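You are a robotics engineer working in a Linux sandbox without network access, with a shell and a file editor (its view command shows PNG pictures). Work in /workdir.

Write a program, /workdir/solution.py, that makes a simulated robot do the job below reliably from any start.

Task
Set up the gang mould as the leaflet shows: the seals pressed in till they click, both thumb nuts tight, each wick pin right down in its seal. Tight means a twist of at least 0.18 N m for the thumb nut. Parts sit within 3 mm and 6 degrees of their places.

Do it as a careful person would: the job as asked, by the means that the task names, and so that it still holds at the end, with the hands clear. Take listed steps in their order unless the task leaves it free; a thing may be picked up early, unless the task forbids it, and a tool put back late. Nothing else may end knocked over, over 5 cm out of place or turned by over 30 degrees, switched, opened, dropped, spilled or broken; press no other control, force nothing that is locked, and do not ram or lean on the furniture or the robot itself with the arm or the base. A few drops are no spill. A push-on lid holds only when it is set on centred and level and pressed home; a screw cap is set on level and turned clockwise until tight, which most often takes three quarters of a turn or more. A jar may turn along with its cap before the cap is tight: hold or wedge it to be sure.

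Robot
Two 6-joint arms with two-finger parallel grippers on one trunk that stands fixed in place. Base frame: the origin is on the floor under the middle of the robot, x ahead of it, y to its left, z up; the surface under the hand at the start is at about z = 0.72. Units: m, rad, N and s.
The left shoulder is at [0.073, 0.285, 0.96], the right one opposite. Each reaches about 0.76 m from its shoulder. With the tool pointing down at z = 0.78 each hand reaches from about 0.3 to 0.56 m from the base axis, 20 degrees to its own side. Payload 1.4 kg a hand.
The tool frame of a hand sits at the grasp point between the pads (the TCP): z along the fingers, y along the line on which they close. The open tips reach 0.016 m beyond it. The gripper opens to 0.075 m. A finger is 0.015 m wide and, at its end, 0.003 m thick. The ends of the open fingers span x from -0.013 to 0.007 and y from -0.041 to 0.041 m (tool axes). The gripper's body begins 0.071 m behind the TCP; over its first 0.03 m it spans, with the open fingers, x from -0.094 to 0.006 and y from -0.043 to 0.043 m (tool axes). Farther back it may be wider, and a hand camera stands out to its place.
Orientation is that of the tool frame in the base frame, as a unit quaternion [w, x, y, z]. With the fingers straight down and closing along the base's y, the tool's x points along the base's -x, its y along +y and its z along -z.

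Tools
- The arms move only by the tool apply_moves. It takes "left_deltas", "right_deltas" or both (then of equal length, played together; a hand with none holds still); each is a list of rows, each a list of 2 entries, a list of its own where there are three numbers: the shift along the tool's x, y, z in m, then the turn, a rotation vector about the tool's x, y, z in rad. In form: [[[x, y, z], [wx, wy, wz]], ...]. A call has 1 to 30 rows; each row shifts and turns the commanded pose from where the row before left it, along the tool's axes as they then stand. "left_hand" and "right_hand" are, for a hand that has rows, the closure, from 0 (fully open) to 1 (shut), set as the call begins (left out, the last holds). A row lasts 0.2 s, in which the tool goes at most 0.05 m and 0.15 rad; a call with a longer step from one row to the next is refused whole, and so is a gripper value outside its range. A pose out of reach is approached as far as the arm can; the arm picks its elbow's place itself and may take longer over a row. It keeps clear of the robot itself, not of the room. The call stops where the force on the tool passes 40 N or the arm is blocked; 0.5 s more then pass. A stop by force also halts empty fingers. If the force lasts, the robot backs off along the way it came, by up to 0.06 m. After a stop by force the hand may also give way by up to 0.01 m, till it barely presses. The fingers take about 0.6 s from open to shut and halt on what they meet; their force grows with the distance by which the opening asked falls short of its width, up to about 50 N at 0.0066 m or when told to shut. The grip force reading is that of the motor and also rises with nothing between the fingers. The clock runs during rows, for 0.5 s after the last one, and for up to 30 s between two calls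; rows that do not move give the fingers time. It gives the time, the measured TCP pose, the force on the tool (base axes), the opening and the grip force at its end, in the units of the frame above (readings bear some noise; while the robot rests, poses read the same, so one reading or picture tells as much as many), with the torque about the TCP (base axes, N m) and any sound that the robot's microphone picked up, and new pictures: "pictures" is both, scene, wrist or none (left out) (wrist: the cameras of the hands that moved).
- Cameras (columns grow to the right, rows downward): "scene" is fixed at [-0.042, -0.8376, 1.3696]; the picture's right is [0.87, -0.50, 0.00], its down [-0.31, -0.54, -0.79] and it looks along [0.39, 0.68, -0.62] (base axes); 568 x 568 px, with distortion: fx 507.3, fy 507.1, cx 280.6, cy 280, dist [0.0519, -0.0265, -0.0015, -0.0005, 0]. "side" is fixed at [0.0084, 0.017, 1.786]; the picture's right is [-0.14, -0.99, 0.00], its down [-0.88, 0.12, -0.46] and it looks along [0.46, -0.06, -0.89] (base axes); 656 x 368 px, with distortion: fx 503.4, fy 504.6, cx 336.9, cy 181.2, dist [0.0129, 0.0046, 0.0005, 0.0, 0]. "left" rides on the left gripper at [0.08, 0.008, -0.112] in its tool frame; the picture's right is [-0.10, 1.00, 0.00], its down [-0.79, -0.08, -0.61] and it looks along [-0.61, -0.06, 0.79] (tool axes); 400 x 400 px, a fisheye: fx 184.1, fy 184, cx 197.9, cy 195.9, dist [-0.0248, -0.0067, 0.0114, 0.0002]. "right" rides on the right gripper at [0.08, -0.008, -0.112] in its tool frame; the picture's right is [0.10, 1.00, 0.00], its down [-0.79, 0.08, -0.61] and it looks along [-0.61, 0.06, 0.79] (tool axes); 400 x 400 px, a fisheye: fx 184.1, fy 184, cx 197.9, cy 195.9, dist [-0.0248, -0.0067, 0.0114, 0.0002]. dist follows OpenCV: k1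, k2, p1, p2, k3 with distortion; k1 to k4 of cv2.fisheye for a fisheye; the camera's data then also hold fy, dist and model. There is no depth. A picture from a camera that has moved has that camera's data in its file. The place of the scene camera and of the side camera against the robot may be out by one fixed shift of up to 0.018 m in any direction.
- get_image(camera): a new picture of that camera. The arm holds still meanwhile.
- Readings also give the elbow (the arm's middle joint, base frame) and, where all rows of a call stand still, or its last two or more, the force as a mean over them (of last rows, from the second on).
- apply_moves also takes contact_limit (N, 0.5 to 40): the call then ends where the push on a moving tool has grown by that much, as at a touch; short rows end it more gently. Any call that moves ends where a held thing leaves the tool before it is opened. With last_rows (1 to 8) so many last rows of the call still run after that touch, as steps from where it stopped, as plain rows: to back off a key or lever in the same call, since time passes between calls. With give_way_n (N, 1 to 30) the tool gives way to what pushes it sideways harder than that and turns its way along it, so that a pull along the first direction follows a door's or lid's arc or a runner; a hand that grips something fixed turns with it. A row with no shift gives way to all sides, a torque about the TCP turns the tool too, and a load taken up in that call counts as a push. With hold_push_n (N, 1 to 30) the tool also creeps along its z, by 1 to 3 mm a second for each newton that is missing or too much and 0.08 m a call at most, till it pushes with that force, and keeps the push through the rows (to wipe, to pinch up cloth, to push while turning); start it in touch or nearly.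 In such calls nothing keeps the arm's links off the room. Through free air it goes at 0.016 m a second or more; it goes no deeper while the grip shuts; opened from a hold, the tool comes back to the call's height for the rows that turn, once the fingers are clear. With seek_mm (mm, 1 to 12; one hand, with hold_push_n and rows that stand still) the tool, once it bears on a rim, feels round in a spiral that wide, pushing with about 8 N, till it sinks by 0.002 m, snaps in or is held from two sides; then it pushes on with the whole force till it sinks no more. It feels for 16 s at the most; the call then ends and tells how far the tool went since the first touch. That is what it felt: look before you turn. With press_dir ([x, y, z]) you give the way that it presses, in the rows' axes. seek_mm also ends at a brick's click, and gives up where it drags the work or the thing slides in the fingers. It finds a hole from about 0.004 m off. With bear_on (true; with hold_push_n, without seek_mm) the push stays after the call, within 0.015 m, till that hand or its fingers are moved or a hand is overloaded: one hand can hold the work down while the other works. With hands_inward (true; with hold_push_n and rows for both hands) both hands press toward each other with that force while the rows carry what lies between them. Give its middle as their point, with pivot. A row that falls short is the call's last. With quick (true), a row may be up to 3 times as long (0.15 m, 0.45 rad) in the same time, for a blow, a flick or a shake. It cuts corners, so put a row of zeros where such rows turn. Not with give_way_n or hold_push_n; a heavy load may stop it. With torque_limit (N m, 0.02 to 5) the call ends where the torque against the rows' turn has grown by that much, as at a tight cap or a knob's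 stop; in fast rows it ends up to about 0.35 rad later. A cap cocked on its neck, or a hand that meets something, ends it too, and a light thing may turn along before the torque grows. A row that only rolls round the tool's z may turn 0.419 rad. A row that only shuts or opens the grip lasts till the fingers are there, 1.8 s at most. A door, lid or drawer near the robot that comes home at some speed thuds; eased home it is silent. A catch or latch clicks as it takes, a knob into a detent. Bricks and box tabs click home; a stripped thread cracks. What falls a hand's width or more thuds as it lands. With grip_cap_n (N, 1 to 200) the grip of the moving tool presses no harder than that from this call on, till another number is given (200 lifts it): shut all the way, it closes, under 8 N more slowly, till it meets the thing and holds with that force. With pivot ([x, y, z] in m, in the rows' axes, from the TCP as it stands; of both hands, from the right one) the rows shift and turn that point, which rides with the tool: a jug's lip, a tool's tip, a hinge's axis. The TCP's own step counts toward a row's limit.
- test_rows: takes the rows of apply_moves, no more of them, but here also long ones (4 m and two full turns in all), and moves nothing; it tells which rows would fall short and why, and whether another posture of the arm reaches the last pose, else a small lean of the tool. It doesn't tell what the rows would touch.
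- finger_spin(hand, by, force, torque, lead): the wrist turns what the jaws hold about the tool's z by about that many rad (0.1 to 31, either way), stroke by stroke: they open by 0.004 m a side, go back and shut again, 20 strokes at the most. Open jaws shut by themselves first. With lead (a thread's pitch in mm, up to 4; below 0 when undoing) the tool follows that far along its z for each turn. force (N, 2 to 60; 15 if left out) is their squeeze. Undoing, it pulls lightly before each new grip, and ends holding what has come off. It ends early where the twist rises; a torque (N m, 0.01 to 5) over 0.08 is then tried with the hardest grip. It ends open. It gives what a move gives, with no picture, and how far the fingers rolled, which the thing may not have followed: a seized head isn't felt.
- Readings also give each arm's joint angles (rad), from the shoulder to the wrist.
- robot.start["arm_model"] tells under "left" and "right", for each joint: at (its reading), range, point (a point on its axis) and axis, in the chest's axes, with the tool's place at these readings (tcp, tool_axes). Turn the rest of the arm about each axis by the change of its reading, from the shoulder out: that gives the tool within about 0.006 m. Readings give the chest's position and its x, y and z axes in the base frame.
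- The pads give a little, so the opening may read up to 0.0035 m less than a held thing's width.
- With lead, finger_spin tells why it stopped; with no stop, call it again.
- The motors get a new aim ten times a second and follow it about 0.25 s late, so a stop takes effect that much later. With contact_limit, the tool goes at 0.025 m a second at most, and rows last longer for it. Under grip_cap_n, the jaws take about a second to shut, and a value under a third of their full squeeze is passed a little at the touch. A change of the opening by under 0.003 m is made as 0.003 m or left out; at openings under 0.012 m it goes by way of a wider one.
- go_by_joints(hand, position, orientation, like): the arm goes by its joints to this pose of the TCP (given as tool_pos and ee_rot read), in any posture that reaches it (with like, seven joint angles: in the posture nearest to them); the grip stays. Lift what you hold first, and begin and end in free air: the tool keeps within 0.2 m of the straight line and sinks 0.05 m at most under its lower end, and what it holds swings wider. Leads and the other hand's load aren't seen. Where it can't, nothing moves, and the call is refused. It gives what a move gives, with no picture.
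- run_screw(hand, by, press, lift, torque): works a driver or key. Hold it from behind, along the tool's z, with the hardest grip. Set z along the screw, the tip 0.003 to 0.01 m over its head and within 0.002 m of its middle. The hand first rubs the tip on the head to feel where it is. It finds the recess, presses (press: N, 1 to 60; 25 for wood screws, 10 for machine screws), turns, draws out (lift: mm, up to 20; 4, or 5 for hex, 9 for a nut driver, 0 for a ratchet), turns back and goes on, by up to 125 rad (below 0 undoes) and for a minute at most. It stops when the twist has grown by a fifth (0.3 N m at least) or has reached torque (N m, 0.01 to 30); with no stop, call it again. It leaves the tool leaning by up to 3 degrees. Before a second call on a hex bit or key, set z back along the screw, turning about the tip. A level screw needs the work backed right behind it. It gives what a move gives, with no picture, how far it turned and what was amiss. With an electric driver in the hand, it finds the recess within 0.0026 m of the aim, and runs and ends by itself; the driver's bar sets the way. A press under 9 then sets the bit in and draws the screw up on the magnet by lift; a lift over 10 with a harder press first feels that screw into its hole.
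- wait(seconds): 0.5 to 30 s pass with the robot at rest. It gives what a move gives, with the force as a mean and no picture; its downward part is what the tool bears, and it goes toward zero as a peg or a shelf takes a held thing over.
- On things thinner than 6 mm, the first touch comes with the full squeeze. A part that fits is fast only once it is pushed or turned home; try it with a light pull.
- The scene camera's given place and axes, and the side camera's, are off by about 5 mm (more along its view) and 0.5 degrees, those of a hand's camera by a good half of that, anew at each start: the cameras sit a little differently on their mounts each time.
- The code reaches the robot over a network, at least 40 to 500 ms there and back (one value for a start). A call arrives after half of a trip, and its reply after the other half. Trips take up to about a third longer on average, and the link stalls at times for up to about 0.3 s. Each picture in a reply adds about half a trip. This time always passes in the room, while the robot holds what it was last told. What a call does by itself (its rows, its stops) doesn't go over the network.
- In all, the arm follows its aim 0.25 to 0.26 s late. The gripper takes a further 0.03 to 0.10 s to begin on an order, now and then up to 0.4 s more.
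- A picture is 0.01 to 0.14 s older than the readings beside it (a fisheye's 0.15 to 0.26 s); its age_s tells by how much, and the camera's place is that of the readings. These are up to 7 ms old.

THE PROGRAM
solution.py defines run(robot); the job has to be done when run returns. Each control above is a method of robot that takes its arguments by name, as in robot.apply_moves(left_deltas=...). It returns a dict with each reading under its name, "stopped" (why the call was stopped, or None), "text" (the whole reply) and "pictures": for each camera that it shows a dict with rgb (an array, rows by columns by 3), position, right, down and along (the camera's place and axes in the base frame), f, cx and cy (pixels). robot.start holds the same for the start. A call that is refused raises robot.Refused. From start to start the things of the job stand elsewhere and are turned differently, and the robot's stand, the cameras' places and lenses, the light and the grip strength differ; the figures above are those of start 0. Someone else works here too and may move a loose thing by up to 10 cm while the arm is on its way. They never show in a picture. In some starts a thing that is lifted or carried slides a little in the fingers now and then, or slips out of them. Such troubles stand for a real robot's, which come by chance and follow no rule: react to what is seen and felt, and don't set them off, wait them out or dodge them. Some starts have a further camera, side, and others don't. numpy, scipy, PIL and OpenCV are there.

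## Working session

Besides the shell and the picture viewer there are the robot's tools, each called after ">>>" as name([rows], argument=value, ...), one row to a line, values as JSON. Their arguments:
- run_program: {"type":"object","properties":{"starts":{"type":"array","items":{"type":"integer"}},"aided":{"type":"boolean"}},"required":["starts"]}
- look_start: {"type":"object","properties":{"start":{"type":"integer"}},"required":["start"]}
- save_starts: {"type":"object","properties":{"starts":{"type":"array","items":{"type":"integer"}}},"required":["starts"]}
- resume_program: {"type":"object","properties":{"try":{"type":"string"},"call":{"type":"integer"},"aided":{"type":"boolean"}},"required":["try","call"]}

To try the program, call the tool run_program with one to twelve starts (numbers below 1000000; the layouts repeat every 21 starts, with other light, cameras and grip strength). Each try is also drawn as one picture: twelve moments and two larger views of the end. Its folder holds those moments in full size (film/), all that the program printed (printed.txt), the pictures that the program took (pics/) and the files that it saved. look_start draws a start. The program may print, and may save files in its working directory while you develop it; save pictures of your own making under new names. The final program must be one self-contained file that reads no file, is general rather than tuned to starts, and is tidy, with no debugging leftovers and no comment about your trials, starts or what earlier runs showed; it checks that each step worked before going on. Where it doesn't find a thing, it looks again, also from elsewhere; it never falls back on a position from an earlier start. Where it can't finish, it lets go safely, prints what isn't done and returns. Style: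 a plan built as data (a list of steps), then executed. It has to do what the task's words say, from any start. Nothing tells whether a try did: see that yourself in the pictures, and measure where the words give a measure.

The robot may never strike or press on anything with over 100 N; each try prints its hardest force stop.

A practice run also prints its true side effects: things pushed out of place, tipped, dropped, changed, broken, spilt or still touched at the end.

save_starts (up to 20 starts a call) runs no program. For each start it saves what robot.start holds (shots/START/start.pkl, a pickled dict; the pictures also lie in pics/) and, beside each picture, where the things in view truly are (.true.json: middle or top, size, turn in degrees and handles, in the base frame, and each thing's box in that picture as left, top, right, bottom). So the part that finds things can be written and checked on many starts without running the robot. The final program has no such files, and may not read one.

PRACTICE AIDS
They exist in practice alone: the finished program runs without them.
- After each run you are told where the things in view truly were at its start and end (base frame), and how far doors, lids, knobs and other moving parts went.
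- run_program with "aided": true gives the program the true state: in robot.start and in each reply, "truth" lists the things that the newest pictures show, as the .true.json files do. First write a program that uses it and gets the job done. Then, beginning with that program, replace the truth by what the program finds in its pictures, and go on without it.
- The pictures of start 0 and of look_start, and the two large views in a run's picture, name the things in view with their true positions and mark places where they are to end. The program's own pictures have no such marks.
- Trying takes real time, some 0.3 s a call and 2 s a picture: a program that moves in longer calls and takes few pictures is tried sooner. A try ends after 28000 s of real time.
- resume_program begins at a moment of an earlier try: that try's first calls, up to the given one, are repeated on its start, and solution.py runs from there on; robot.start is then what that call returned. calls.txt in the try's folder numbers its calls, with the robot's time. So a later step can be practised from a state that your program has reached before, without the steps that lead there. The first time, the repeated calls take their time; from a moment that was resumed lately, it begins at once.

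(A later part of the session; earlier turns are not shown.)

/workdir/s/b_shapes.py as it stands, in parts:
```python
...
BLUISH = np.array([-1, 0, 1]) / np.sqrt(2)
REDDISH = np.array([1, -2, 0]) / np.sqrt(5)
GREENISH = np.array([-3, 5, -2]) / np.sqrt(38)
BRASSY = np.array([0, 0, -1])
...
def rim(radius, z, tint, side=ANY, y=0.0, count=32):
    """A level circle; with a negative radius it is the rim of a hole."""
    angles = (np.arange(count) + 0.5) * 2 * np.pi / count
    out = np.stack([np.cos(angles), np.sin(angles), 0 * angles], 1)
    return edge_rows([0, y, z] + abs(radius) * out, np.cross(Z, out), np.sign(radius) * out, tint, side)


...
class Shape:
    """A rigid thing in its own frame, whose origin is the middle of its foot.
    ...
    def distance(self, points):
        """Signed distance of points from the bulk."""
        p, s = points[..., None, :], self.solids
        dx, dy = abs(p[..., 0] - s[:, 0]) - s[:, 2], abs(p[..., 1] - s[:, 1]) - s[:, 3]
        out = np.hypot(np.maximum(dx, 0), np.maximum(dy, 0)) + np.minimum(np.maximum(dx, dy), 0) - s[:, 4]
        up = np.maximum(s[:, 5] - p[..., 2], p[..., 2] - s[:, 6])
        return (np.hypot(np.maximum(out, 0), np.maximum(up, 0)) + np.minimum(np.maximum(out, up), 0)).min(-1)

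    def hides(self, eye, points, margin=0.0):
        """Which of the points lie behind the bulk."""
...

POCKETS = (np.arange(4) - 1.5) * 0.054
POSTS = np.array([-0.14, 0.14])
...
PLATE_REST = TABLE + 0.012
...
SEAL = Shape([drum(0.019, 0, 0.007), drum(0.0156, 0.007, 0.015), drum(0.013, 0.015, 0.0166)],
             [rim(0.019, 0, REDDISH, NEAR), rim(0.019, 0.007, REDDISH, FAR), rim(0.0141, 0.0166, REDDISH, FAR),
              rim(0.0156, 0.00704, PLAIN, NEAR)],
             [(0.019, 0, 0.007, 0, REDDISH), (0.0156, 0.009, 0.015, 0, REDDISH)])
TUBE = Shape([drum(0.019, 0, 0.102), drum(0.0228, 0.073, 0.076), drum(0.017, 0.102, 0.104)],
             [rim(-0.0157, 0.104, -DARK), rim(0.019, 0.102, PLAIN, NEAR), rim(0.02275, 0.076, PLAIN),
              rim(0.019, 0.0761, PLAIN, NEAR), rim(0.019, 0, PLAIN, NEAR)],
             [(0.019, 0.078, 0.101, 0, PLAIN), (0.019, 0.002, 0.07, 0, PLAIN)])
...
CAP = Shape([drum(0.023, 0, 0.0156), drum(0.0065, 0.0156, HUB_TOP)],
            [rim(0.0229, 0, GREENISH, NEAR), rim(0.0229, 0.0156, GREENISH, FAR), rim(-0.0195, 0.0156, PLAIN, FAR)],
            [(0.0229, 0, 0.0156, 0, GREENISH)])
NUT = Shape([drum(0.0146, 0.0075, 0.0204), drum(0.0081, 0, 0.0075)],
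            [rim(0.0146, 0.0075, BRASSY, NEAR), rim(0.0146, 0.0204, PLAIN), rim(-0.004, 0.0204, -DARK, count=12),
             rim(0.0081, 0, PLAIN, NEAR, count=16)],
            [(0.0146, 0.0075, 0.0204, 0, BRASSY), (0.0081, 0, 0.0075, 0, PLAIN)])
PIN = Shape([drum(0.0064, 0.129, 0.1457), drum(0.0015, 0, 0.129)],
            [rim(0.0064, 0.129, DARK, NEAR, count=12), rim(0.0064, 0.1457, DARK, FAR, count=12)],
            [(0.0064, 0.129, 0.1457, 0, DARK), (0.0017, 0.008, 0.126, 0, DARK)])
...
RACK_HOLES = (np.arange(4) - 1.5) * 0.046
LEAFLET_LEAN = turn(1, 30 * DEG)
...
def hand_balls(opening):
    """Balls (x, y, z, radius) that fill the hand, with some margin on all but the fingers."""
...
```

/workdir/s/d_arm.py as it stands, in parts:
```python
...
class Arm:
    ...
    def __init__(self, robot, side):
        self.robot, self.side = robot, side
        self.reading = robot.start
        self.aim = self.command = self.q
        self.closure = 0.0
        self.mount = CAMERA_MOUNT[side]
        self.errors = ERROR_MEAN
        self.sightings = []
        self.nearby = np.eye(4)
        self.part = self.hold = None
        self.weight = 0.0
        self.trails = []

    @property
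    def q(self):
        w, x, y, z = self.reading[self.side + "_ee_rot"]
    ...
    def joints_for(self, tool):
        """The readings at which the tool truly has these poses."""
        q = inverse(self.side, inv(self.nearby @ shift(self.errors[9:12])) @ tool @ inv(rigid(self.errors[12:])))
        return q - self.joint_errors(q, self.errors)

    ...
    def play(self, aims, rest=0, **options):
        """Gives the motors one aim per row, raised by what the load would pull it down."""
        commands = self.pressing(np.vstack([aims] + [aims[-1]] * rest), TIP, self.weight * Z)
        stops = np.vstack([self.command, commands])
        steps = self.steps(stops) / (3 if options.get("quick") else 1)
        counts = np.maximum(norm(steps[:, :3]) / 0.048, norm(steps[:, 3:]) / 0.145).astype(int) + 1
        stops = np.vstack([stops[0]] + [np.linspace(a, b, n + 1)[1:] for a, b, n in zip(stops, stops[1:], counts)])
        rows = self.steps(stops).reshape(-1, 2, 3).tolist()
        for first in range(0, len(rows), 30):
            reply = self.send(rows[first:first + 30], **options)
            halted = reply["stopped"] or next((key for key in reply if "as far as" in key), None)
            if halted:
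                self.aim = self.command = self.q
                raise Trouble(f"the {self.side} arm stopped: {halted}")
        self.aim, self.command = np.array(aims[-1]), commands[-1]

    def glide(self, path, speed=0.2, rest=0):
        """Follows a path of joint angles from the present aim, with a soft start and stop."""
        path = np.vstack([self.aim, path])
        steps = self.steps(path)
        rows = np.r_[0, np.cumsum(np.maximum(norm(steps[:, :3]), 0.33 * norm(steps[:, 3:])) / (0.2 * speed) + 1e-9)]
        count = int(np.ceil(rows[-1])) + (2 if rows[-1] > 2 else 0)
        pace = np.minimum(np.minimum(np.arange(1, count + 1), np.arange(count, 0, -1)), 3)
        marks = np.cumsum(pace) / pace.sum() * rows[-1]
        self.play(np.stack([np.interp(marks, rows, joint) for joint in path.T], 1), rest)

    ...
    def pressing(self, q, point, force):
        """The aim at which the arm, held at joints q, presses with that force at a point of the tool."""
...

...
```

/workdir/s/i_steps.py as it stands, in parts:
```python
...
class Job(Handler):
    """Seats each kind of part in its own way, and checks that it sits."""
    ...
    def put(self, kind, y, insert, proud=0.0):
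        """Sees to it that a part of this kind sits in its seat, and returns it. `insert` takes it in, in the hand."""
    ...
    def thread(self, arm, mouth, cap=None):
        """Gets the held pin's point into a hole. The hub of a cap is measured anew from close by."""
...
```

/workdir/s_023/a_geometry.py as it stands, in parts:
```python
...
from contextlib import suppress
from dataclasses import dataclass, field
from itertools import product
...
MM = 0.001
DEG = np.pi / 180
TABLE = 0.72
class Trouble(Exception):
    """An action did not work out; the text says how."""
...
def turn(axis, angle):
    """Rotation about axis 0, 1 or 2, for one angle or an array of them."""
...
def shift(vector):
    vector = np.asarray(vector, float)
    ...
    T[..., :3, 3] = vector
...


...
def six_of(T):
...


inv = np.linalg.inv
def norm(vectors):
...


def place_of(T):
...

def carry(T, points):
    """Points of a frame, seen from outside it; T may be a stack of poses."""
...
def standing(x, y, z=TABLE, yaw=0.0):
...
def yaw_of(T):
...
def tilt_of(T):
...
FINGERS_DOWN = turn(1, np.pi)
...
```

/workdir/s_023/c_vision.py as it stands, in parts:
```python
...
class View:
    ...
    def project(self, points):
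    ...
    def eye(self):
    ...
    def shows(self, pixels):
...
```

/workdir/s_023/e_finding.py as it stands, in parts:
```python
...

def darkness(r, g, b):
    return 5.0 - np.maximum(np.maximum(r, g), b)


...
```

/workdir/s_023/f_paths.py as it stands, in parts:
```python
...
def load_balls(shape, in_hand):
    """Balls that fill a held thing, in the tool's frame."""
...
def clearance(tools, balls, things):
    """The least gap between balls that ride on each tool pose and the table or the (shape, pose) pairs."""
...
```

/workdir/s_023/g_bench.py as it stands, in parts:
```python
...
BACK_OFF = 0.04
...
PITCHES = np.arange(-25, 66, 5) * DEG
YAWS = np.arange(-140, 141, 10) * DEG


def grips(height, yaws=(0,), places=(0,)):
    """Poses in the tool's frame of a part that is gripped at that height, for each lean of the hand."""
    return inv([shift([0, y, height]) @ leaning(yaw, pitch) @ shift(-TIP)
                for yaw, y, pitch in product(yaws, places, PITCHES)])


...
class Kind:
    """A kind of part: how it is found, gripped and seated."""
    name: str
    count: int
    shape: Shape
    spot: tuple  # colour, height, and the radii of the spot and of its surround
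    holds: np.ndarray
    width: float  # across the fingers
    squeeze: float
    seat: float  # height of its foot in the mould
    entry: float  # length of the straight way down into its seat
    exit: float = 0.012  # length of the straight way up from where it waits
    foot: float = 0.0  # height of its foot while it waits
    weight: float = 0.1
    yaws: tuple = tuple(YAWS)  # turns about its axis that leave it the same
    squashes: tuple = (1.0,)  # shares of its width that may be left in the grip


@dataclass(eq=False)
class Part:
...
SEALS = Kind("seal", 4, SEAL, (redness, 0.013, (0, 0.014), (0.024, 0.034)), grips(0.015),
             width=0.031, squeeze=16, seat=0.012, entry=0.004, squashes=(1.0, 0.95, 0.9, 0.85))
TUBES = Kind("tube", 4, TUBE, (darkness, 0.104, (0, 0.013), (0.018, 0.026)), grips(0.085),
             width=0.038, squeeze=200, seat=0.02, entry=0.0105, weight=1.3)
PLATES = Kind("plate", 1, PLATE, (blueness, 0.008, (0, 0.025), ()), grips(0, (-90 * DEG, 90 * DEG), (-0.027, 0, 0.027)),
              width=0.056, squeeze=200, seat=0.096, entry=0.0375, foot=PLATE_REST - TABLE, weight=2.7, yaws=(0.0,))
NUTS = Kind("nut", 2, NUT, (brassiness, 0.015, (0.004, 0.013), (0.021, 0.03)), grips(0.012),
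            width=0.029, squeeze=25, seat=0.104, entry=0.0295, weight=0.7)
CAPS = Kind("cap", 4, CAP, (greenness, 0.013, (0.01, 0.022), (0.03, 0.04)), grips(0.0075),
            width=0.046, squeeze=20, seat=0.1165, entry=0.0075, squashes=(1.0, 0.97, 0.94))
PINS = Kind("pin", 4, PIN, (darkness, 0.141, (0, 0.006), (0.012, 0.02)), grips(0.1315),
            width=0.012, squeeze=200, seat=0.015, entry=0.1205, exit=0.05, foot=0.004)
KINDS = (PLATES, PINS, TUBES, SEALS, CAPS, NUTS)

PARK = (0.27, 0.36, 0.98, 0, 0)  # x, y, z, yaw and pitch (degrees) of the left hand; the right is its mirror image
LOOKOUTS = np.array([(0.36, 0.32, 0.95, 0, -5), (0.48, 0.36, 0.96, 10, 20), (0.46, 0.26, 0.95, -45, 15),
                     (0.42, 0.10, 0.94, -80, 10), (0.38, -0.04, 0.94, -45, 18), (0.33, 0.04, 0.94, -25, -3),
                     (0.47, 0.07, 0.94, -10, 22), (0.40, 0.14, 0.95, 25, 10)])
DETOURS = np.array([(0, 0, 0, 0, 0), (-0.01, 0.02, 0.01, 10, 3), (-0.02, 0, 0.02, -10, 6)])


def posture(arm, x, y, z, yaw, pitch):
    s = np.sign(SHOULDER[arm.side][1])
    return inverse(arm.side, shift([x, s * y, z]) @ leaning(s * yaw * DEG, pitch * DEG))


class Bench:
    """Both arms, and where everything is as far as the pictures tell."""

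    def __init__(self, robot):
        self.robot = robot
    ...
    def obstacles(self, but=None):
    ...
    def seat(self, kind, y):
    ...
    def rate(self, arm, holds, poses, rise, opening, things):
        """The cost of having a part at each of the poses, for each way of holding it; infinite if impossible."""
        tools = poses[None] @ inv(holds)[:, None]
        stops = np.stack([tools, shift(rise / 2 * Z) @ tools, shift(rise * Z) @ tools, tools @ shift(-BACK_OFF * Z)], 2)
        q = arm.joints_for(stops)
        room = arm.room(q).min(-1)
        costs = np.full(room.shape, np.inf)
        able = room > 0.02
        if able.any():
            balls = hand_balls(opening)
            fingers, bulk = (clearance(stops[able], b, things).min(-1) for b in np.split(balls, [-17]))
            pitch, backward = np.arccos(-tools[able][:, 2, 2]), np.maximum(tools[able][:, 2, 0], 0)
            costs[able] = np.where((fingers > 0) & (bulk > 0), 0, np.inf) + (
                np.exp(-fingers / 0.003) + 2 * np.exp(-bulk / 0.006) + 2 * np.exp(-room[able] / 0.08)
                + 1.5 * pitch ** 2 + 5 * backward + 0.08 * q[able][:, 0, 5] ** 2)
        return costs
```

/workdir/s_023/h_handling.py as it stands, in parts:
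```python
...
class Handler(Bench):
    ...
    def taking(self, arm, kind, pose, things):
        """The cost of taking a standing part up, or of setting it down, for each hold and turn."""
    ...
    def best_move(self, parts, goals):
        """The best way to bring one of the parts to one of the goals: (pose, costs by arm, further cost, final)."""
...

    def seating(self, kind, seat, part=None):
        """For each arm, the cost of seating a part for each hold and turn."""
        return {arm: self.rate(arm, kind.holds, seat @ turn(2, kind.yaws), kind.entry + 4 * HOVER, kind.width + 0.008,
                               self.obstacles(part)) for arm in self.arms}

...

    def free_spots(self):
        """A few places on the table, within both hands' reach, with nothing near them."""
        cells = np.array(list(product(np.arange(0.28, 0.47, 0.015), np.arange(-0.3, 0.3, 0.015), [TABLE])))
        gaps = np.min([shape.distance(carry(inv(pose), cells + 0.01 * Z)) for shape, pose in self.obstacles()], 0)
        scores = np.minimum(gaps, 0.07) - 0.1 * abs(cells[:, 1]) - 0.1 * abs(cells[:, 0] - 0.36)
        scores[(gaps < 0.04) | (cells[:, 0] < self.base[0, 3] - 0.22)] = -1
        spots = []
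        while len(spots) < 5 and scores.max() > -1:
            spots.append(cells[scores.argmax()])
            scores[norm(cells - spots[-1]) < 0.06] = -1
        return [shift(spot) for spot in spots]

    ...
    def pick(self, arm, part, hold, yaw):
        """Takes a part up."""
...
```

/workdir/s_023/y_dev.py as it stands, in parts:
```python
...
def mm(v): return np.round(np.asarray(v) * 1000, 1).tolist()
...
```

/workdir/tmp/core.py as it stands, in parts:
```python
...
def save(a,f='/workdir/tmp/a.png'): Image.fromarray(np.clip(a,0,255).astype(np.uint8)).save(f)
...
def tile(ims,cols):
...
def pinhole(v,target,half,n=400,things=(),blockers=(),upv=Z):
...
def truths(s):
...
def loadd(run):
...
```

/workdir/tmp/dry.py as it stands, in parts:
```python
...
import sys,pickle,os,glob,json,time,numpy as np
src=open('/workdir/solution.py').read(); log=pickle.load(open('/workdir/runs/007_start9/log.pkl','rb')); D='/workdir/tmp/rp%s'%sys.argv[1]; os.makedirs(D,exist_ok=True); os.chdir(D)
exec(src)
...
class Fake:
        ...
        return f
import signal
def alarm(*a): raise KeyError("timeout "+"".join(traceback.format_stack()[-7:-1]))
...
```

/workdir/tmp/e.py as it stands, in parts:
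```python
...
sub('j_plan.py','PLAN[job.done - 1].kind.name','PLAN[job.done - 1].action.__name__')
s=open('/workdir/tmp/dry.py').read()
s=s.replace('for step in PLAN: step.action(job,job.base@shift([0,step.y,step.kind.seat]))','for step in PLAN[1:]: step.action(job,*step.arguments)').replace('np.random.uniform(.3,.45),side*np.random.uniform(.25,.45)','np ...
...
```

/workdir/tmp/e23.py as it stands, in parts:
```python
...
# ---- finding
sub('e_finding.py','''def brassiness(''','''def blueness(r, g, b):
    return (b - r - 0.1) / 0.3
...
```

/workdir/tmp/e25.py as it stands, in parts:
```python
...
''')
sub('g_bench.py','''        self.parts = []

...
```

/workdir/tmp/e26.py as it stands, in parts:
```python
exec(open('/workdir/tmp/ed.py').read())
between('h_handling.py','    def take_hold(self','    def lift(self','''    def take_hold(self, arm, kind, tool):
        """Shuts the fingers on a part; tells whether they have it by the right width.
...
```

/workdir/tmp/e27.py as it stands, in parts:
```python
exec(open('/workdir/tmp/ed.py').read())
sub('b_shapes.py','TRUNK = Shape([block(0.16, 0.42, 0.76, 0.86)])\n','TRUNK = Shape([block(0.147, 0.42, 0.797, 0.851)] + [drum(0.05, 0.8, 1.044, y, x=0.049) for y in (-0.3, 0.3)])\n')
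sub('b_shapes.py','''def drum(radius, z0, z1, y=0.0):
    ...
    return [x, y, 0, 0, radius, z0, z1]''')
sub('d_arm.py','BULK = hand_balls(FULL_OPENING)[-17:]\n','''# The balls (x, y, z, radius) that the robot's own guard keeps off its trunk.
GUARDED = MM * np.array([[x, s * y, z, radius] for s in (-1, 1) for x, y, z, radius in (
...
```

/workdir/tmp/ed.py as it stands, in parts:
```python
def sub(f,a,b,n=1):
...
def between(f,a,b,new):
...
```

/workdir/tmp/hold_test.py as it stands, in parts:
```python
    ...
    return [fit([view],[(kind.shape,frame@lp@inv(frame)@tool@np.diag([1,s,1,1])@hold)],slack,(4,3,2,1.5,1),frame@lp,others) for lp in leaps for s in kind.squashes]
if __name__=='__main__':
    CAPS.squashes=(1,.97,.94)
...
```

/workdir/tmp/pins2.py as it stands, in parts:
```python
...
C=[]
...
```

>>> run_program(starts=[9,3,2,26,28,63], aided=true)

```text
start 9: the program ran to its end; ended at 396 s after 217 calls; force stops 0; side effects: none; picture: runs/025_start9/film.png
truly, at the start (base frame, m): mould tube middle [0.404, 0.394, 0.772], turned 115.0 degrees; centring cap middle [0.636, -0.354, 0.729], turned 35.0 degrees; wick pin middle [0.559, -0.266, 0.797], turned -90.0 degrees; mould tube middle [0.335, 0.217, 0.772], turned -16.0 degrees; centring cap middle [0.486, -0.396, 0.729], turned -82.0 degrees; wick pin middle [0.559, -0.312, 0.797], turned -90.0 degrees; mould tube middle [0.5, 0.3, 0.772], turned -168.0 degrees; centring cap middle [0.263, -0.065, 0.729], turned -88.0 degrees; wick pin middle [0.56, -0.357, 0.797], turned -90.0 degrees; mould tube middle [0.689, 0.257, 0.772], turned 151.0 degrees; centring cap middle [0.402, -0.477, 0.729], turned 43.0 degrees; wick pin middle [0.561, -0.404, 0.797], turned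 -90.0 degrees; clamp plate middle [0.34, -0.035, 0.736], turned -90.0 degrees; tip seal middle [0.266, 0.09, 0.729], turned -69.0 degrees; tip seal middle [0.306, 0.341, 0.729], turned 119.0 degrees; tip seal middle [0.468, 0.211, 0.729], turned -86.0 degrees
truly, at the end (base frame, m): mould tube middle [0.4, 0.391, 0.772], turned 115.0 degrees; centring cap middle [0.636, -0.354, 0.729], turned 35.0 degrees; wick pin middle [0.431, -0.271, 0.742], turned -76.0 degrees; mould tube middle [0.335, 0.217, 0.772], turned -16.0 degrees; centring cap middle [0.48, -0.394, 0.729], turned -82.0 degrees; wick pin middle [0.448, -0.261, 0.742], turned -172.0 degrees; mould tube middle [0.408, 0.232, 0.741], turned -64.0 degrees; centring cap middle [0.26, -0.067, 0.729], turned -88.0 degrees; wick pin middle [0.56, -0.357, 0.797], turned -90.0 degrees; mould tube middle [0.689, 0.257, 0.772], turned 151.0 degrees; centring cap middle [0.399, -0.474, 0.729], turned 43.0 degrees; wick pin middle [0.561, -0.404, 0.797], turned -90.0 degrees; clamp plate middle [0.34, -0.035, 0.736], turned -90.0 degrees; tip seal middle [0.265, 0.091, 0.729], turned -66.0 degrees; tip seal middle [0.3, 0.342, 0.729], turned 117.0 degrees; tip seal middle [0.463, 0.211, 0.729], turned -87.0 degrees

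start 3: the program ran to its end; ended at 316 s after 211 calls; force stops 0; side effects: gm tube3 on the floor; picture: runs/025_start3/film.png
truly, at the start (base frame, m): mould tube middle [0.255, -0.058, 0.772], turned 13.0 degrees; centring cap middle [0.264, -0.21, 0.729], turned -34.0 degrees; wick pin middle [0.559, -0.216, 0.797], turned -90.0 degrees; mould tube middle [0.671, 0.365, 0.772], turned -179.0 degrees; centring cap middle [0.341, -0.368, 0.729], turned -101.0 degrees; wick pin middle [0.559, -0.262, 0.797], turned -90.0 degrees; mould tube middle [0.323, 0.431, 0.772], turned -46.0 degrees; centring cap middle [0.386, -0.196, 0.729], turned 65.0 degrees; wick pin middle [0.56, -0.307, 0.797], turned -90.0 degrees; mould tube middle [0.503, 0.385, 0.772], turned 27.0 degrees; centring cap middle [0.415, -0.327, 0.729], turned -86.0 degrees; wick pin middle [0.561, -0.354, 0.797], turned -90.0 degrees; clamp plate middle [0.34, 0.015, 0.736], turned -90.0 degrees; tip seal middle [0.293, 0.241, 0.729], turned -114.0 degrees; tip seal middle [0.29, 0.357, 0.729], turned -66.0 degrees; tip seal middle [0.471, 0.303, 0.729], turned -99.0 degrees
truly, at the end (base frame, m): mould tube middle [0.255, -0.058, 0.772], turned 13.0 degrees; centring cap middle [0.264, -0.21, 0.729], turned -34.0 degrees; wick pin middle [0.559, -0.216, 0.797], turned -90.0 degrees; mould tube middle [0.671, 0.365, 0.772], turned -179.0 degrees; centring cap middle [0.335, -0.366, 0.729], turned -101.0 degrees; wick pin middle [0.409, -0.218, 0.724], turned 14.0 degrees; mould tube middle [0.149, 0.294, 0.022], turned -36.0 degrees; centring cap middle [0.373, -0.201, 0.729], turned 71.0 degrees; wick pin middle [0.56, -0.307, 0.797], turned -90.0 degrees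; mould tube middle [0.414, 0.384, 0.742], turned 84.0 degrees; centring cap middle [0.407, -0.324, 0.729], turned -86.0 degrees; wick pin middle [0.297, -0.495, 0.725], turned 168.0 degrees; clamp plate middle [0.34, 0.015, 0.736], turned -90.0 degrees; tip seal middle [0.288, 0.242, 0.729], turned -115.0 degrees; tip seal middle [0.29, 0.357, 0.729], turned -66.0 degrees; tip seal middle [0.463, 0.303, 0.729], turned -99.0 degrees

start 2: the program ran to its end; ended at 356 s after 212 calls; force stops 0; side effects: none; picture: runs/025_start2/film.png
truly, at the start (base frame, m): mould tube middle [0.487, 0.451, 0.772], turned -102.0 degrees; centring cap middle [0.321, -0.049, 0.729], turned 83.0 degrees; wick pin middle [0.609, -0.216, 0.797], turned -90.0 degrees; mould tube middle [0.622, 0.249, 0.772], turned 61.0 degrees; centring cap middle [0.387, -0.374, 0.729], turned 105.0 degrees; wick pin middle [0.609, -0.262, 0.797], turned -90.0 degrees; mould tube middle [0.34, 0.42, 0.772], turned -29.0 degrees; centring cap middle [0.382, -0.197, 0.729], turned -160.0 degrees; wick pin middle [0.61, -0.307, 0.797], turned -90.0 degrees; mould tube middle [0.63, 0.389, 0.772], turned -48.0 degrees; centring cap middle [0.536, -0.41, 0.729], turned -87.0 degrees; wick pin middle [0.611, -0.354, 0.797], turned -90.0 degrees; clamp plate middle [0.39, 0.015, 0.736], turned -90.0 degrees; tip seal middle [0.32, 0.188, 0.729], turned -23.0 degrees; tip seal middle [0.328, 0.274, 0.729], turned -129.0 degrees; tip seal middle [0.524, 0.249, 0.729], turned -99.0 degrees
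truly, at the end (base frame, m): mould tube middle [0.478, 0.394, 0.742], turned -164.0 degrees; centring cap middle [0.318, -0.048, 0.729], turned 84.0 degrees; wick pin middle [0.609, -0.216, 0.797], turned -90.0 degrees; mould tube middle [0.622, 0.249, 0.772], turned 61.0 degrees; centring cap middle [0.36, -0.401, 0.729], turned 104.0 degrees; wick pin middle [0.609, -0.262, 0.797], turned -90.0 degrees; mould tube middle [0.338, 0.419, 0.772], turned -29.0 degrees; centring cap middle [0.39, -0.196, 0.729], turned -159.0 degrees; wick pin middle [0.533, -0.278, 0.725], turned 133.0 degrees; mould tube middle [0.63, 0.389, 0.772], turned -48.0 degrees; centring cap middle [0.536, -0.41, 0.729], turned -87.0 degrees; wick pin middle [0.562, -0.397, 0.725], turned -127.0 degrees; clamp plate middle [0.39, 0.015, 0.736], turned -90.0 degrees; tip seal middle [0.315, 0.19, 0.729], turned -23.0 degrees; tip seal middle [0.328, 0.274, 0.729], turned -129.0 degrees; tip seal middle [0.521, 0.249, 0.729], turned -99.0 degrees

start 26: the program ran to its end; ended at 349 s after 216 calls; force stops 0; side effects: none; picture: runs/025_start26/film.png
truly, at the start (base frame, m): mould tube middle [0.313, 0.32, 0.772], turned -6.0 degrees; centring cap middle [0.209, 0.007, 0.729], turned -64.0 degrees; wick pin middle [0.509, -0.216, 0.797], turned -90.0 degrees; mould tube middle [0.62, 0.327, 0.772], turned 43.0 degrees; centring cap middle [0.392, -0.415, 0.729], turned -99.0 degrees; wick pin middle [0.509, -0.262, 0.797], turned -90.0 degrees; mould tube middle [0.541, 0.254, 0.772], turned 22.0 degrees; centring cap middle [0.586, -0.296, 0.729], turned -82.0 degrees; wick pin middle [0.51, -0.307, 0.797], turned -90.0 degrees; mould tube middle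 [0.49, 0.366, 0.772], turned 179.0 degrees; centring cap middle [0.251, -0.407, 0.729], turned 135.0 degrees; wick pin middle [0.511, -0.354, 0.797], turned -90.0 degrees; clamp plate middle [0.29, 0.015, 0.736], turned -90.0 degrees; tip seal middle [0.274, 0.225, 0.729], turned -71.0 degrees; tip seal middle [0.282, 0.388, 0.729], turned -28.0 degrees; tip seal middle [0.47, 0.222, 0.729], turned 122.0 degrees
truly, at the end (base frame, m): mould tube middle [0.309, 0.319, 0.772], turned -6.0 degrees; centring cap middle [0.209, 0.007, 0.729], turned -64.0 degrees; wick pin middle [0.509, -0.216, 0.797], turned -90.0 degrees; mould tube middle [0.62, 0.327, 0.772], turned 43.0 degrees; centring cap middle [0.389, -0.413, 0.729], turned -99.0 degrees; wick pin middle [0.376, -0.233, 0.725], turned -162.0 degrees; mould tube middle [0.541, 0.254, 0.772], turned 22.0 degrees; centring cap middle [0.55, -0.294, 0.743], turned -57.0 degrees; wick pin middle [0.51, -0.307, 0.797], turned -90.0 degrees; mould tube middle [0.488, 0.365, 0.772], turned 179.0 degrees; centring cap middle [0.246, -0.404, 0.729], turned 138.0 degrees; wick pin middle [0.438, -0.354, 0.757], turned -97.0 degrees; clamp plate middle [0.29, 0.015, 0.736], turned -90.0 degrees; tip seal middle [0.271, 0.226, 0.729], turned -73.0 degrees; tip seal middle [0.281, 0.388, 0.729], turned -28.0 degrees; tip seal middle [0.47, 0.222, 0.729], turned 122.0 degrees

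start 28: the program ran to its end; ended at 172 s after 82 calls; force stops 0; side effects: gm seal3 is still touched; picture: runs/025_start28/film.png
truly, at the start (base frame, m): mould tube middle [0.338, 0.165, 0.772], turned -9.0 degrees; centring cap middle [0.693, -0.425, 0.729], turned -2.0 degrees; wick pin middle [0.559, -0.366, 0.797], turned -90.0 degrees; mould tube middle [0.515, 0.102, 0.772], turned 178.0 degrees; centring cap middle [0.29, -0.46, 0.729], turned -66.0 degrees; wick pin middle [0.559, -0.412, 0.797], turned -90.0 degrees; mould tube middle [0.512, 0.204, 0.772], turned 42.0 degrees; centring cap middle [0.403, -0.399, 0.729], turned 177.0 degrees; wick pin middle [0.56, -0.457, 0.797], turned -90.0 degrees; mould tube middle [0.734, 0.166, 0.772], turned 91.0 degrees; centring cap middle [0.441, -0.541, 0.729], turned 176.0 degrees; wick pin middle [0.561, -0.504, 0.797], turned -90.0 degrees; clamp plate middle [0.34, -0.135, 0.736], turned -90.0 degrees; tip seal middle [0.295, 0.098, 0.729], turned -22.0 degrees; tip seal middle [0.399, 0.318, 0.729], turned -179.0 degrees; tip seal middle [0.416, 0.116, 0.729], turned -78.0 degrees
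truly, at the end (base frame, m): mould tube middle [0.338, 0.165, 0.772], turned -9.0 degrees; centring cap middle [0.693, -0.425, 0.729], turned -2.0 degrees; wick pin middle [0.559, -0.366, 0.797], turned -90.0 degrees; mould tube middle [0.515, 0.102, 0.772], turned 178.0 degrees; centring cap middle [0.29, -0.46, 0.729], turned -66.0 degrees; wick pin middle [0.559, -0.412, 0.797], turned -90.0 degrees; mould tube middle [0.512, 0.204, 0.772], turned 42.0 degrees; centring cap middle [0.403, -0.399, 0.729], turned 177.0 degrees; wick pin middle [0.56, -0.457, 0.797], turned -90.0 degrees; mould tube middle [0.734, 0.166, 0.772], turned 91.0 degrees; centring cap middle [0.441, -0.541, 0.729], turned 176.0 degrees; wick pin middle [0.561, -0.504, 0.797], turned -90.0 degrees; clamp plate middle [0.34, -0.135, 0.736], turned -90.0 degrees; tip seal middle [0.295, 0.098, 0.729], turned -22.0 degrees; tip seal middle [0.399, 0.318, 0.729], turned -179.0 degrees; tip seal middle [0.411, 0.113, 0.786], turned -77.0 degrees
  r = _umath_linalg.det(a, signature=signature)
 steps
    return six_of(inv(poses[:-1]) @ poses[1:])
  File "solution.py", line 59, in six_of
    return np.concatenate([T[..., :3, 3], Rotation.from_matrix(T[..., :3, :3]).as_rotvec()], -1)
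                                          ~~~~~~~~~~~~~~~~~~~~^^^^^^^^^^^^^^^^
  File "scipy/spatial/transform/_rotation.pyx", line 1159, in scipy.spatial.transform._rotation.Rotation.from_matrix
    u, s, vh = gufunc(a, signature=signature)
               ~~~~~~^^^^^^^^^^^^^^^^^^^^^^^^
    raise LinAlgError("SVD did not converge")
numpy.linalg.LinAlgError: SVD did not converge

start 63: the program ran to its end; ended at 82 s after 48 calls; force stops 0; side effects: gm seal1 is still touched; picture: runs/025_start63/film.png
truly, at the start (base frame, m): mould tube middle [0.263, -0.019, 0.772], turned -95.0 degrees; centring cap middle [0.556, -0.224, 0.729], turned -9.0 degrees; wick pin middle [0.559, -0.316, 0.797], turned -90.0 degrees; mould tube middle [0.464, 0.217, 0.772], turned 19.0 degrees; centring cap middle [0.341, -0.332, 0.729], turned 80.0 degrees; wick pin middle [0.559, -0.362, 0.797], turned -90.0 degrees; mould tube middle [0.627, 0.21, 0.772], turned 52.0 degrees; centring cap middle [0.418, -0.318, 0.729], turned -104.0 degrees; wick pin middle [0.56, -0.407, 0.797], turned -90.0 degrees; mould tube middle [0.516, 0.334, 0.772], turned 174.0 degrees; centring cap middle [0.355, -0.55, 0.729], turned 24.0 degrees; wick pin middle [0.561, -0.454, 0.797], turned -90.0 degrees; clamp plate middle [0.34, -0.085, 0.736], turned -90.0 degrees; tip seal middle [0.292, 0.127, 0.729], turned -106.0 degrees; tip seal middle [0.298, 0.261, 0.729], turned -115.0 degrees; tip seal middle [0.376, 0.136, 0.729], turned -97.0 degrees
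truly, at the end (base frame, m): mould tube middle [0.263, -0.019, 0.772], turned -95.0 degrees; centring cap middle [0.556, -0.224, 0.729], turned -9.0 degrees; wick pin middle [0.559, -0.316, 0.797], turned -90.0 degrees; mould tube middle [0.464, 0.217, 0.772], turned 19.0 degrees; centring cap middle [0.341, -0.332, 0.729], turned 80.0 degrees; wick pin middle [0.559, -0.362, 0.797], turned -90.0 degrees; mould tube middle [0.627, 0.21, 0.772], turned 52.0 degrees; centring cap middle [0.418, -0.318, 0.729], turned -104.0 degrees; wick pin middle [0.56, -0.407, 0.797], turned -90.0 degrees; mould tube middle [0.516, 0.334, 0.772], turned 174.0 degrees; centring cap middle [0.355, -0.55, 0.729], turned 24.0 degrees; wick pin middle [0.561, -0.454, 0.797], turned -90.0 degrees; clamp plate middle [0.34, -0.085, 0.736], turned -90.0 degrees; tip seal middle [0.287, 0.119, 0.796], turned -105.0 degrees; tip seal middle [0.298, 0.261, 0.729], turned -115.0 degrees; tip seal middle [0.376, 0.136, 0.729], turned -97.0 degrees
  r = _umath_linalg.det(a, signature=signature)
 steps
    return six_of(inv(poses[:-1]) @ poses[1:])
  File "solution.py", line 59, in six_of
    return np.concatenate([T[..., :3, 3], Rotation.from_matrix(T[..., :3, :3]).as_rotvec()], -1)
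                                          ~~~~~~~~~~~~~~~~~~~~^^^^^^^^^^^^^^^^
  File "scipy/spatial/transform/_rotation.pyx", line 1159, in scipy.spatial.transform._rotation.Rotation.from_matrix
    u, s, vh = gufunc(a, signature=signature)
               ~~~~~~^^^^^^^^^^^^^^^^^^^^^^^^
    raise LinAlgError("SVD did not converge")
numpy.linalg.LinAlgError: SVD did not converge
```

```bash
cd /workdir && cat > tmp/v3.py <<'E'
# v3.py run x,y,z ... : crops of the best lookout views of a place
exec(open('/workdir/tmp/core.py').read())
ims=[];C={}
for a in sys.argv[1:]:
    run,p=a.split(':'); run=glob.glob('runs/%s'%run)[0]
    if run not in C: C[run]=loadd(run)
    D=C[run]; V=[D[k] for k in sorted(D)[-16:]]; p=np.array(eval(p))/1000
    s=int(run.split('start')[1]); t=[t for t in truths(s) if t['name']=='clamp plate'][0]
    p=carry(V[0].base@inv(standing(t['centre'][0]+.135,t['centre'][1])),p)
    V=[v for v in V if v.shows(v.project(p[None]))[0]]; V.sort(key=lambda v:norm(v.eye-p))
    for v in V[:2]: ims.append(pinhole(v,p,.1,300))
save(tile(ims,4))
E
python tmp/v3.py 025_start9:431,-271,742 025_start9:408,232,741 025_start3:409,-218,724 025_start2:533,-278,725 025_start26:550,-294,743 025_start26:438,-354,757 025_start2:478,394,742 023_start107:689,369,742
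```

```text
(no output)
```

View /workdir/tmp/a.png

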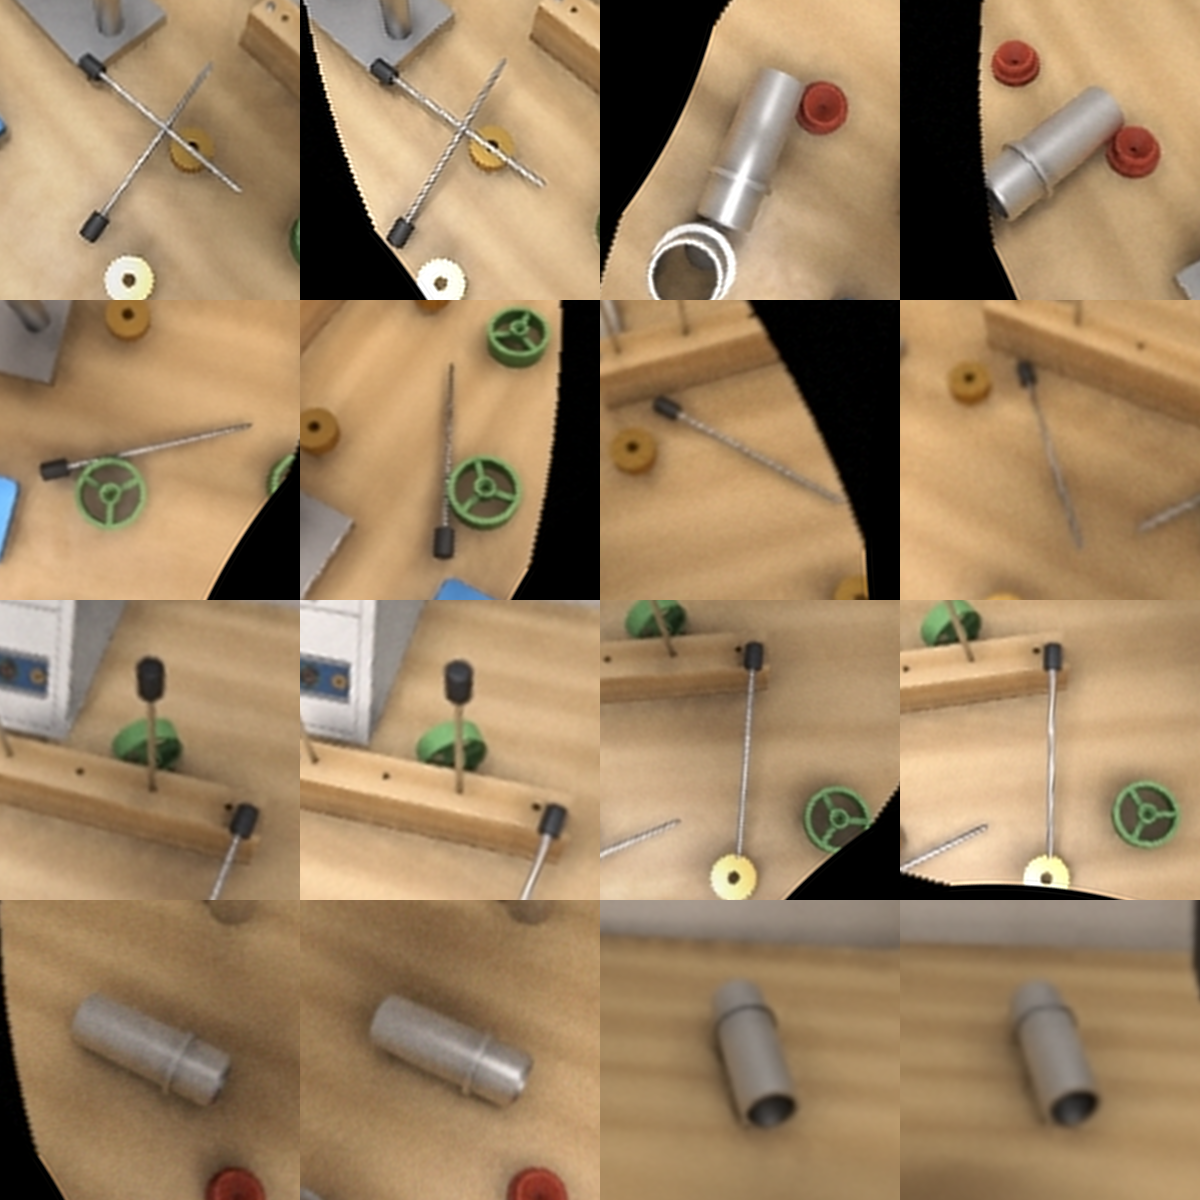

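```bash
cd /workdir
cat > tmp/e28.py <<'E'
exec(open('/workdir/tmp/ed.py').read())
sub('b_shapes.py','''POCKETS = (np.arange(4)''','''class Tumbled(Shape):
    """A round part as it looks from any side: the rims and flanks of its drums, tinted where they bound it.

    Its `skin` has points all over it, for searching; `middle` is the height on its axis about which it is turned.
    """

    def __init__(self, shape, tint, middle, holes=()):
        rims, skin = [], []
        for radius, z0, z1 in shape.solids[:, 4:]:
            for z, up in ((z0, -1), (z1, 1)):
                rims.append(rim(radius, z, tint, count=4 + int(radius / MM)))
                rims[-1][:, 6:9] = (rims[-1][:, 6:9] + up * Z) / np.sqrt(2)
            skin += [rim(radius, z, tint, count=8) for z in np.linspace(z0, z1, 3 + int((z1 - z0) / 0.012))[1:-1]]
        super().__init__(shape.solids, rims + list(holes), [(*solid, 0, tint) for solid in shape.solids[:, 4:]])
        skin = np.vstack(skin + [rows[::2] for rows in rims])
        self.skin = Shape([], [skin[self.distance(skin[:, :3] + MM * skin[:, 6:9]) > 0.9 * MM]])
        self.middle = middle

    def outline(self, eye):
        rows = super().outline(eye)
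        rows[self.hides(eye, 2 * (rows[:, :3] + MM * rows[:, 6:9]) - eye), 9:12] = 0
        return rows

    def lying(self, tilt):
        """Its pose on a floor through the origin, with the axis tilted that far and the middle over the origin."""
        lowest = (self.solids[:, 5:] * np.cos(tilt) - self.solids[:, 4:5] * np.sin(tilt)).min()
        return shift([-self.middle * np.sin(tilt), 0, -lowest]) @ turn(1, tilt)


POCKETS = (np.arange(4)''')
sub('a_geometry.py','from dataclasses import dataclass, field','from dataclasses import dataclass, replace')
sub('d_arm.py','''        commands = self.pressing(np.vstack([aims]''','''        if np.isnan(aims).any():
            raise Trouble(f"the {self.side} hand cannot reach")
        commands = self.pressing(np.vstack([aims]''')
sub('d_arm.py','''        path = np.vstack([self.aim, path])
        steps''','''        path = np.vstack([self.aim, path])
        if np.isnan(path).any():
            raise Trouble(f"the {self.side} hand cannot reach")
        steps''')
sub('e_finding.py','''def darkness(r, g, b):''','''def greyness(r, g, b):
    return (0.45 - abs(r - b) - abs(r - g)) / 0.2


def darkness(r, g, b):''')
sub('g_bench.py','YAWS = np.arange(-140, 141, 10) * DEG','YAWS = np.arange(-180, 180, 10) * DEG')
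sub('g_bench.py','def grips(height, yaws=(0,), places=(0,)):','def grips(height, yaws=(0,), places=(0,), pitches=PITCHES):')
sub('g_bench.py','product(yaws, places, PITCHES)','product(yaws, places, pitches)')
sub('g_bench.py','''    squashes: tuple = (1.0,)  # shares of its width that may be left in the grip
''','''    squashes: tuple = (1.0,)  # shares of its width that may be left in the grip
    rests: tuple = (0,)  # tilts of its axis at which it comes to rest, in degrees
    leeway: float = 0.0  # a tilt from which it safely falls upright, in degrees
''')
sub('g_bench.py','''KINDS = (PLATES, PINS, TUBES, SEALS, CAPS, NUTS)
''','''KINDS = (PLATES, PINS, TUBES, SEALS, CAPS, NUTS)


def fallen(kind, shape, **changes):
    """The kind that a part has while it does not stand upright."""
    return replace(kind, shape=shape, holds=grips(shape.middle, pitches=np.arange(-180, 180, 5) * DEG), **changes)


FALLEN = {
    SEALS: fallen(SEALS, Tumbled(SEAL, REDDISH, 0.005), rests=(0, 90, 113, 180), leeway=35, width=0.038, squeeze=10),
    TUBES: fallen(TUBES, Tumbled(TUBE, BLUISH, 0.045), rests=(0, 87, 180), leeway=8,
                  spot=(greyness, 0.022, (0, 0.015), (0.032, 0.042))),
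    NUTS: fallen(NUTS, Tumbled(NUT, BRASSY, 0.012), rests=(0, 49, 90, 180), leeway=18),
    CAPS: fallen(CAPS, Tumbled(CAP, GREENISH, 0.0075), rests=(0, 90, 170, 180), leeway=35),
    PINS: fallen(PINS, Tumbled(PIN, BLUISH, 0.135), rests=(75, 88, 100), spot=(darkness, 0.008, (0, 0.006), (0.014, 0.022))),
}
UPRIGHT = {lying: kind for kind, lying in FALLEN.items()}
''')
between('g_bench.py','''        tools = poses[None] @ inv(holds)[:, None]''',None,'''        tools = poses[None] @ inv(holds)[:, None]
        able = (tools[..., 2, 2] < -0.35) & (abs(tools[..., 2, 1]) < 0.55)
        costs, tools = np.full(able.shape, np.inf), tools[able]
        stops = np.stack([tools, shift(rise / 2 * Z) @ tools, shift(rise * Z) @ tools, tools @ shift(-BACK_OFF * Z)], 1)
        q = arm.joints_for(stops)
        room = arm.room(q).min(-1)
        able[able] = reached = room > 0.02
        if reached.any():
            tools, stops, q, room = tools[reached], stops[reached], q[reached], room[reached]
            fingers, bulk = (clearance(stops, balls, things).min(-1) for balls in np.split(hand_balls(opening), [-17]))
            pitch, backward = np.arccos(np.minimum(-tools[:, 2, 2], 1)), np.maximum(tools[:, 2, 0], 0)
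            costs[able] = np.where((fingers > 0) & (bulk > 0), 0, np.inf) + (
                np.exp(-fingers / 0.003) + 2 * np.exp(-bulk / 0.006) + 2 * np.exp(-room / 0.08)
                + 1.5 * pitch ** 2 + 5 * backward + 0.08 * q[:, 0, 5] ** 2)
            for setback in arm.setbacks:
                apart = norm(six_of(inv(setback) @ tools) / [0.08, 0.08, 0.08, 0.3, 0.3, 0.3])
                costs[able] += np.exp(-apart ** 2)
        return costs


''')
sub('d_arm.py','''        self.trails = []

''','''        self.trails = []
        self.setbacks = []  # tool poses at which something went wrong

''')
sub('h_handling.py','''    def seating(self, kind, seat, part=None):''','''    def layings(self, part, tilts):
        """Goals at which a fallen part touches the table at one of those tilts (degrees)."""
        kind, things, goals = part.kind, self.obstacles(part), []
        for spot, yaw, tilt in product(self.free_spots(part)[:3], YAWS[::3], tilts):
            pose = spot @ turn(2, yaw) @ kind.shape.lying(tilt * DEG)
            if clearance(shift(0.02 * Z) @ pose, load_balls(kind.shape, shift(-0.01 * Z) @ np.eye(4)), things) > 0.01:
                costs = {arm: self.taking(arm, kind, pose, things) for arm in self.arms}
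                goals.append((pose, costs, 3 * abs(tilt - min(tilts)) * DEG, min(tilts) == 0))
        return goals

    def best_turn(self, part, seat):
        """The best move that stands a fallen part up, or lays it so that the next one can. A pin goes on to its seat."""
        kind = part.kind
        if kind.leeway:
            goals = self.layings(part, (0, kind.leeway / 2, kind.leeway))
        else:
            goals = [(seat, self.seating(kind, seat, part), 0, True)]
        last = {arm: np.min([costs[arm].min(1) + further for _, costs, further, _ in goals], 0) for arm in self.arms}
        for pose, costs, further, _ in self.layings(part, (90, 97)):
            goals.append((pose, costs, further + 1 + min((costs[arm].min(1) + last[arm]).min() for arm in self.arms), False))
        return self.best_move([part], goals)

    def seating(self, kind, seat, part=None):''')
sub('h_handling.py','''    def free_spots(self):''','''    def free_spots(self, but=None):''')
sub('h_handling.py','''for shape, pose in self.obstacles()], 0)''','''for shape, pose in self.obstacles(but)], 0)''')
E
python tmp/e28.py; cat > tmp/turn_test.py <<'E'
exec(open('/workdir/tmp/dry.py').read().split("import signal")[0].replace("sys.argv[1]","'x'"))
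def setup(s):
    np.random.seed(s); robot=Fake(); job=Job(robot); T=truths(s)
    for a in job.arms:
        a.errors=0*a.errors; a.aim=a.command=posture(a,*PARK); a.play([a.aim])
    p=[t for t in T if t['name']=='clamp plate'][0]['centre']; job.rest=standing(*p[:2],PLATE_REST); job.base=standing(p[0]+.135,p[1]); job.rack=job.base@shift([.085,-.3,0])
    job.leaflet=job.base@shift([.105,0,0])@LEAFLET_LEAN
    job.parts=[Part(PLATES,job.rest)]+[Part(PINS,job.rack@shift([0,y,.004])) for y in RACK_HOLES]+[Part(CAPS,standing(*t['centre'][:2])) for t in T if t['name']=='centring cap']
    return job
OUT=[]
def show(m): 
    a=m.part.pose@turn(2,m.yaw)@inv(m.hold); b=m.goal@inv(m.hold)
    return '%s c%.1f th%d pick(%d,%d,%d) put(%d,%d) t%d %s'%(m.arm.side[0],m.cost,round(np.arctan2(m.hold[0,2]*-1,-m.hold[2,2])/DEG),yaw_of(a@FINGERS_DOWN)/DEG,-np.arcsin(a[2,0])/DEG,np.arcsin(a[2,1])/DEG,yaw_of(b@FINGERS_DOWN)/DEG,-np.arcsin(b[2,0])/DEG,round(tilt_of(m.goal)/DEG),mm(place_of(m.goal)[:2]))
if __name__=='__main__':
  for s in (9,):
    job=setup(s)
    for kind,tilt,xy,yaw in [(NUTS,180,(.4,-.3),0),(CAPS,180,(.4,-.3),0),(SEALS,180,(.4,.3),0),(TUBES,87,(.45,.3),0),(TUBES,87,(.45,.3),180),(TUBES,87,(.62,.3),90),(TUBES,87,(.68,.37),-10),(PINS,88,(.45,-.3),180),(PINS,88,(.5,-.3),90),(NUTS,49,(.4,-.3),0)]:
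        k=FALLEN[kind]; part=Part(k,standing(*xy,TABLE,yaw*DEG)@k.shape.lying(tilt*DEG)); job.parts.append(part); print(kind.name,tilt,xy,yaw)
        for n in range(4):
            t=time.time(); m=job.best_turn(part,job.seat(kind,.027)); print('   ',show(m),round(time.time()-t,1),flush=True)
            if m.final or m.cost==np.inf: break
            part.pose=standing(*carry(m.goal,k.shape.middle*Z)[:2],TABLE,np.arctan2(m.goal[1,2],m.goal[0,2]))@k.shape.lying((113 if kind is SEALS else 90)*DEG)
        job.parts.remove(part)
E
./build.sh; timeout 560 python tmp/turn_test.py
```

```text
1995 solution.py
nut 180 (0.4, -0.3) 0
    r c11.7 th145 pick(-90,-34,0) put(59,48) t97 [349.0, 184.7] 18.4
    l c4.6 th65 pick(59,-24,0) put(0,47) t18 [411.3, 195.0] 18.1
cap 180 (0.4, -0.3) 0
    r c10.4 th150 pick(-90,-29,0) put(45,51) t97 [351.3, 188.6] 18.1
    l c3.7 th85 pick(59,-4,0) put(0,50) t35 [410.7, 195.0] 17.3
seal 180 (0.4, 0.3) 0
    l c10.6 th145 pick(70,-34,0) put(0,48) t97 [410.0, 195.0] 17.3
    l c5.1 th115 pick(0,1,0) put(0,25) t90 [410.0, 195.0] 16.9
    l c5.1 th115 pick(0,1,0) put(0,25) t90 [410.0, 195.0] 16.3
    l c5.1 th115 pick(0,1,0) put(0,25) t90 [410.0, 195.0] 16.1
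tube 87 (0.45, 0.3) 0
    l c5.2 th70 pick(0,-16,0) put(-59,62) t8 [411.9, 200.4] 16.5
tube 87 (0.45, 0.3) 180
    l c4.6 th-35 pick(0,52,0) put(-60,-26) t8 [298.1, 189.6] 16.7
tube 87 (0.62, 0.3) 90
    l c4.4 th65 pick(81,-20,-19) put(22,57) t8 [409.6, 191.9] 16.9
tube 87 (0.68, 0.37) -10
    l c6.7 th120 pick(-21,30,19) put(29,29) t90 [376.0, 172.5] 15.8
    l c4.5 th65 pick(25,-24,-10) put(22,57) t8 [409.6, 191.9] 16.1
pin 88 (0.45, -0.3) 180
    r c5.9 th-45 pick(0,43,0) put(150,-44) t0 [475.0, -8.0] 3.2
pin 88 (0.5, -0.3) 90
    r c6.8 th90 pick(90,2,-9) put(0,0) t90 [160.0, 195.0] 3.2
    l c4.5 th65 pick(0,-24,0) put(-40,65) t0 [475.0, -8.0] 3.2
nut 49 (0.4, -0.3) 0
    r c1.3 th50 pick(0,1,0) put(51,41) t9 [354.1, 193.4] 15.9
```

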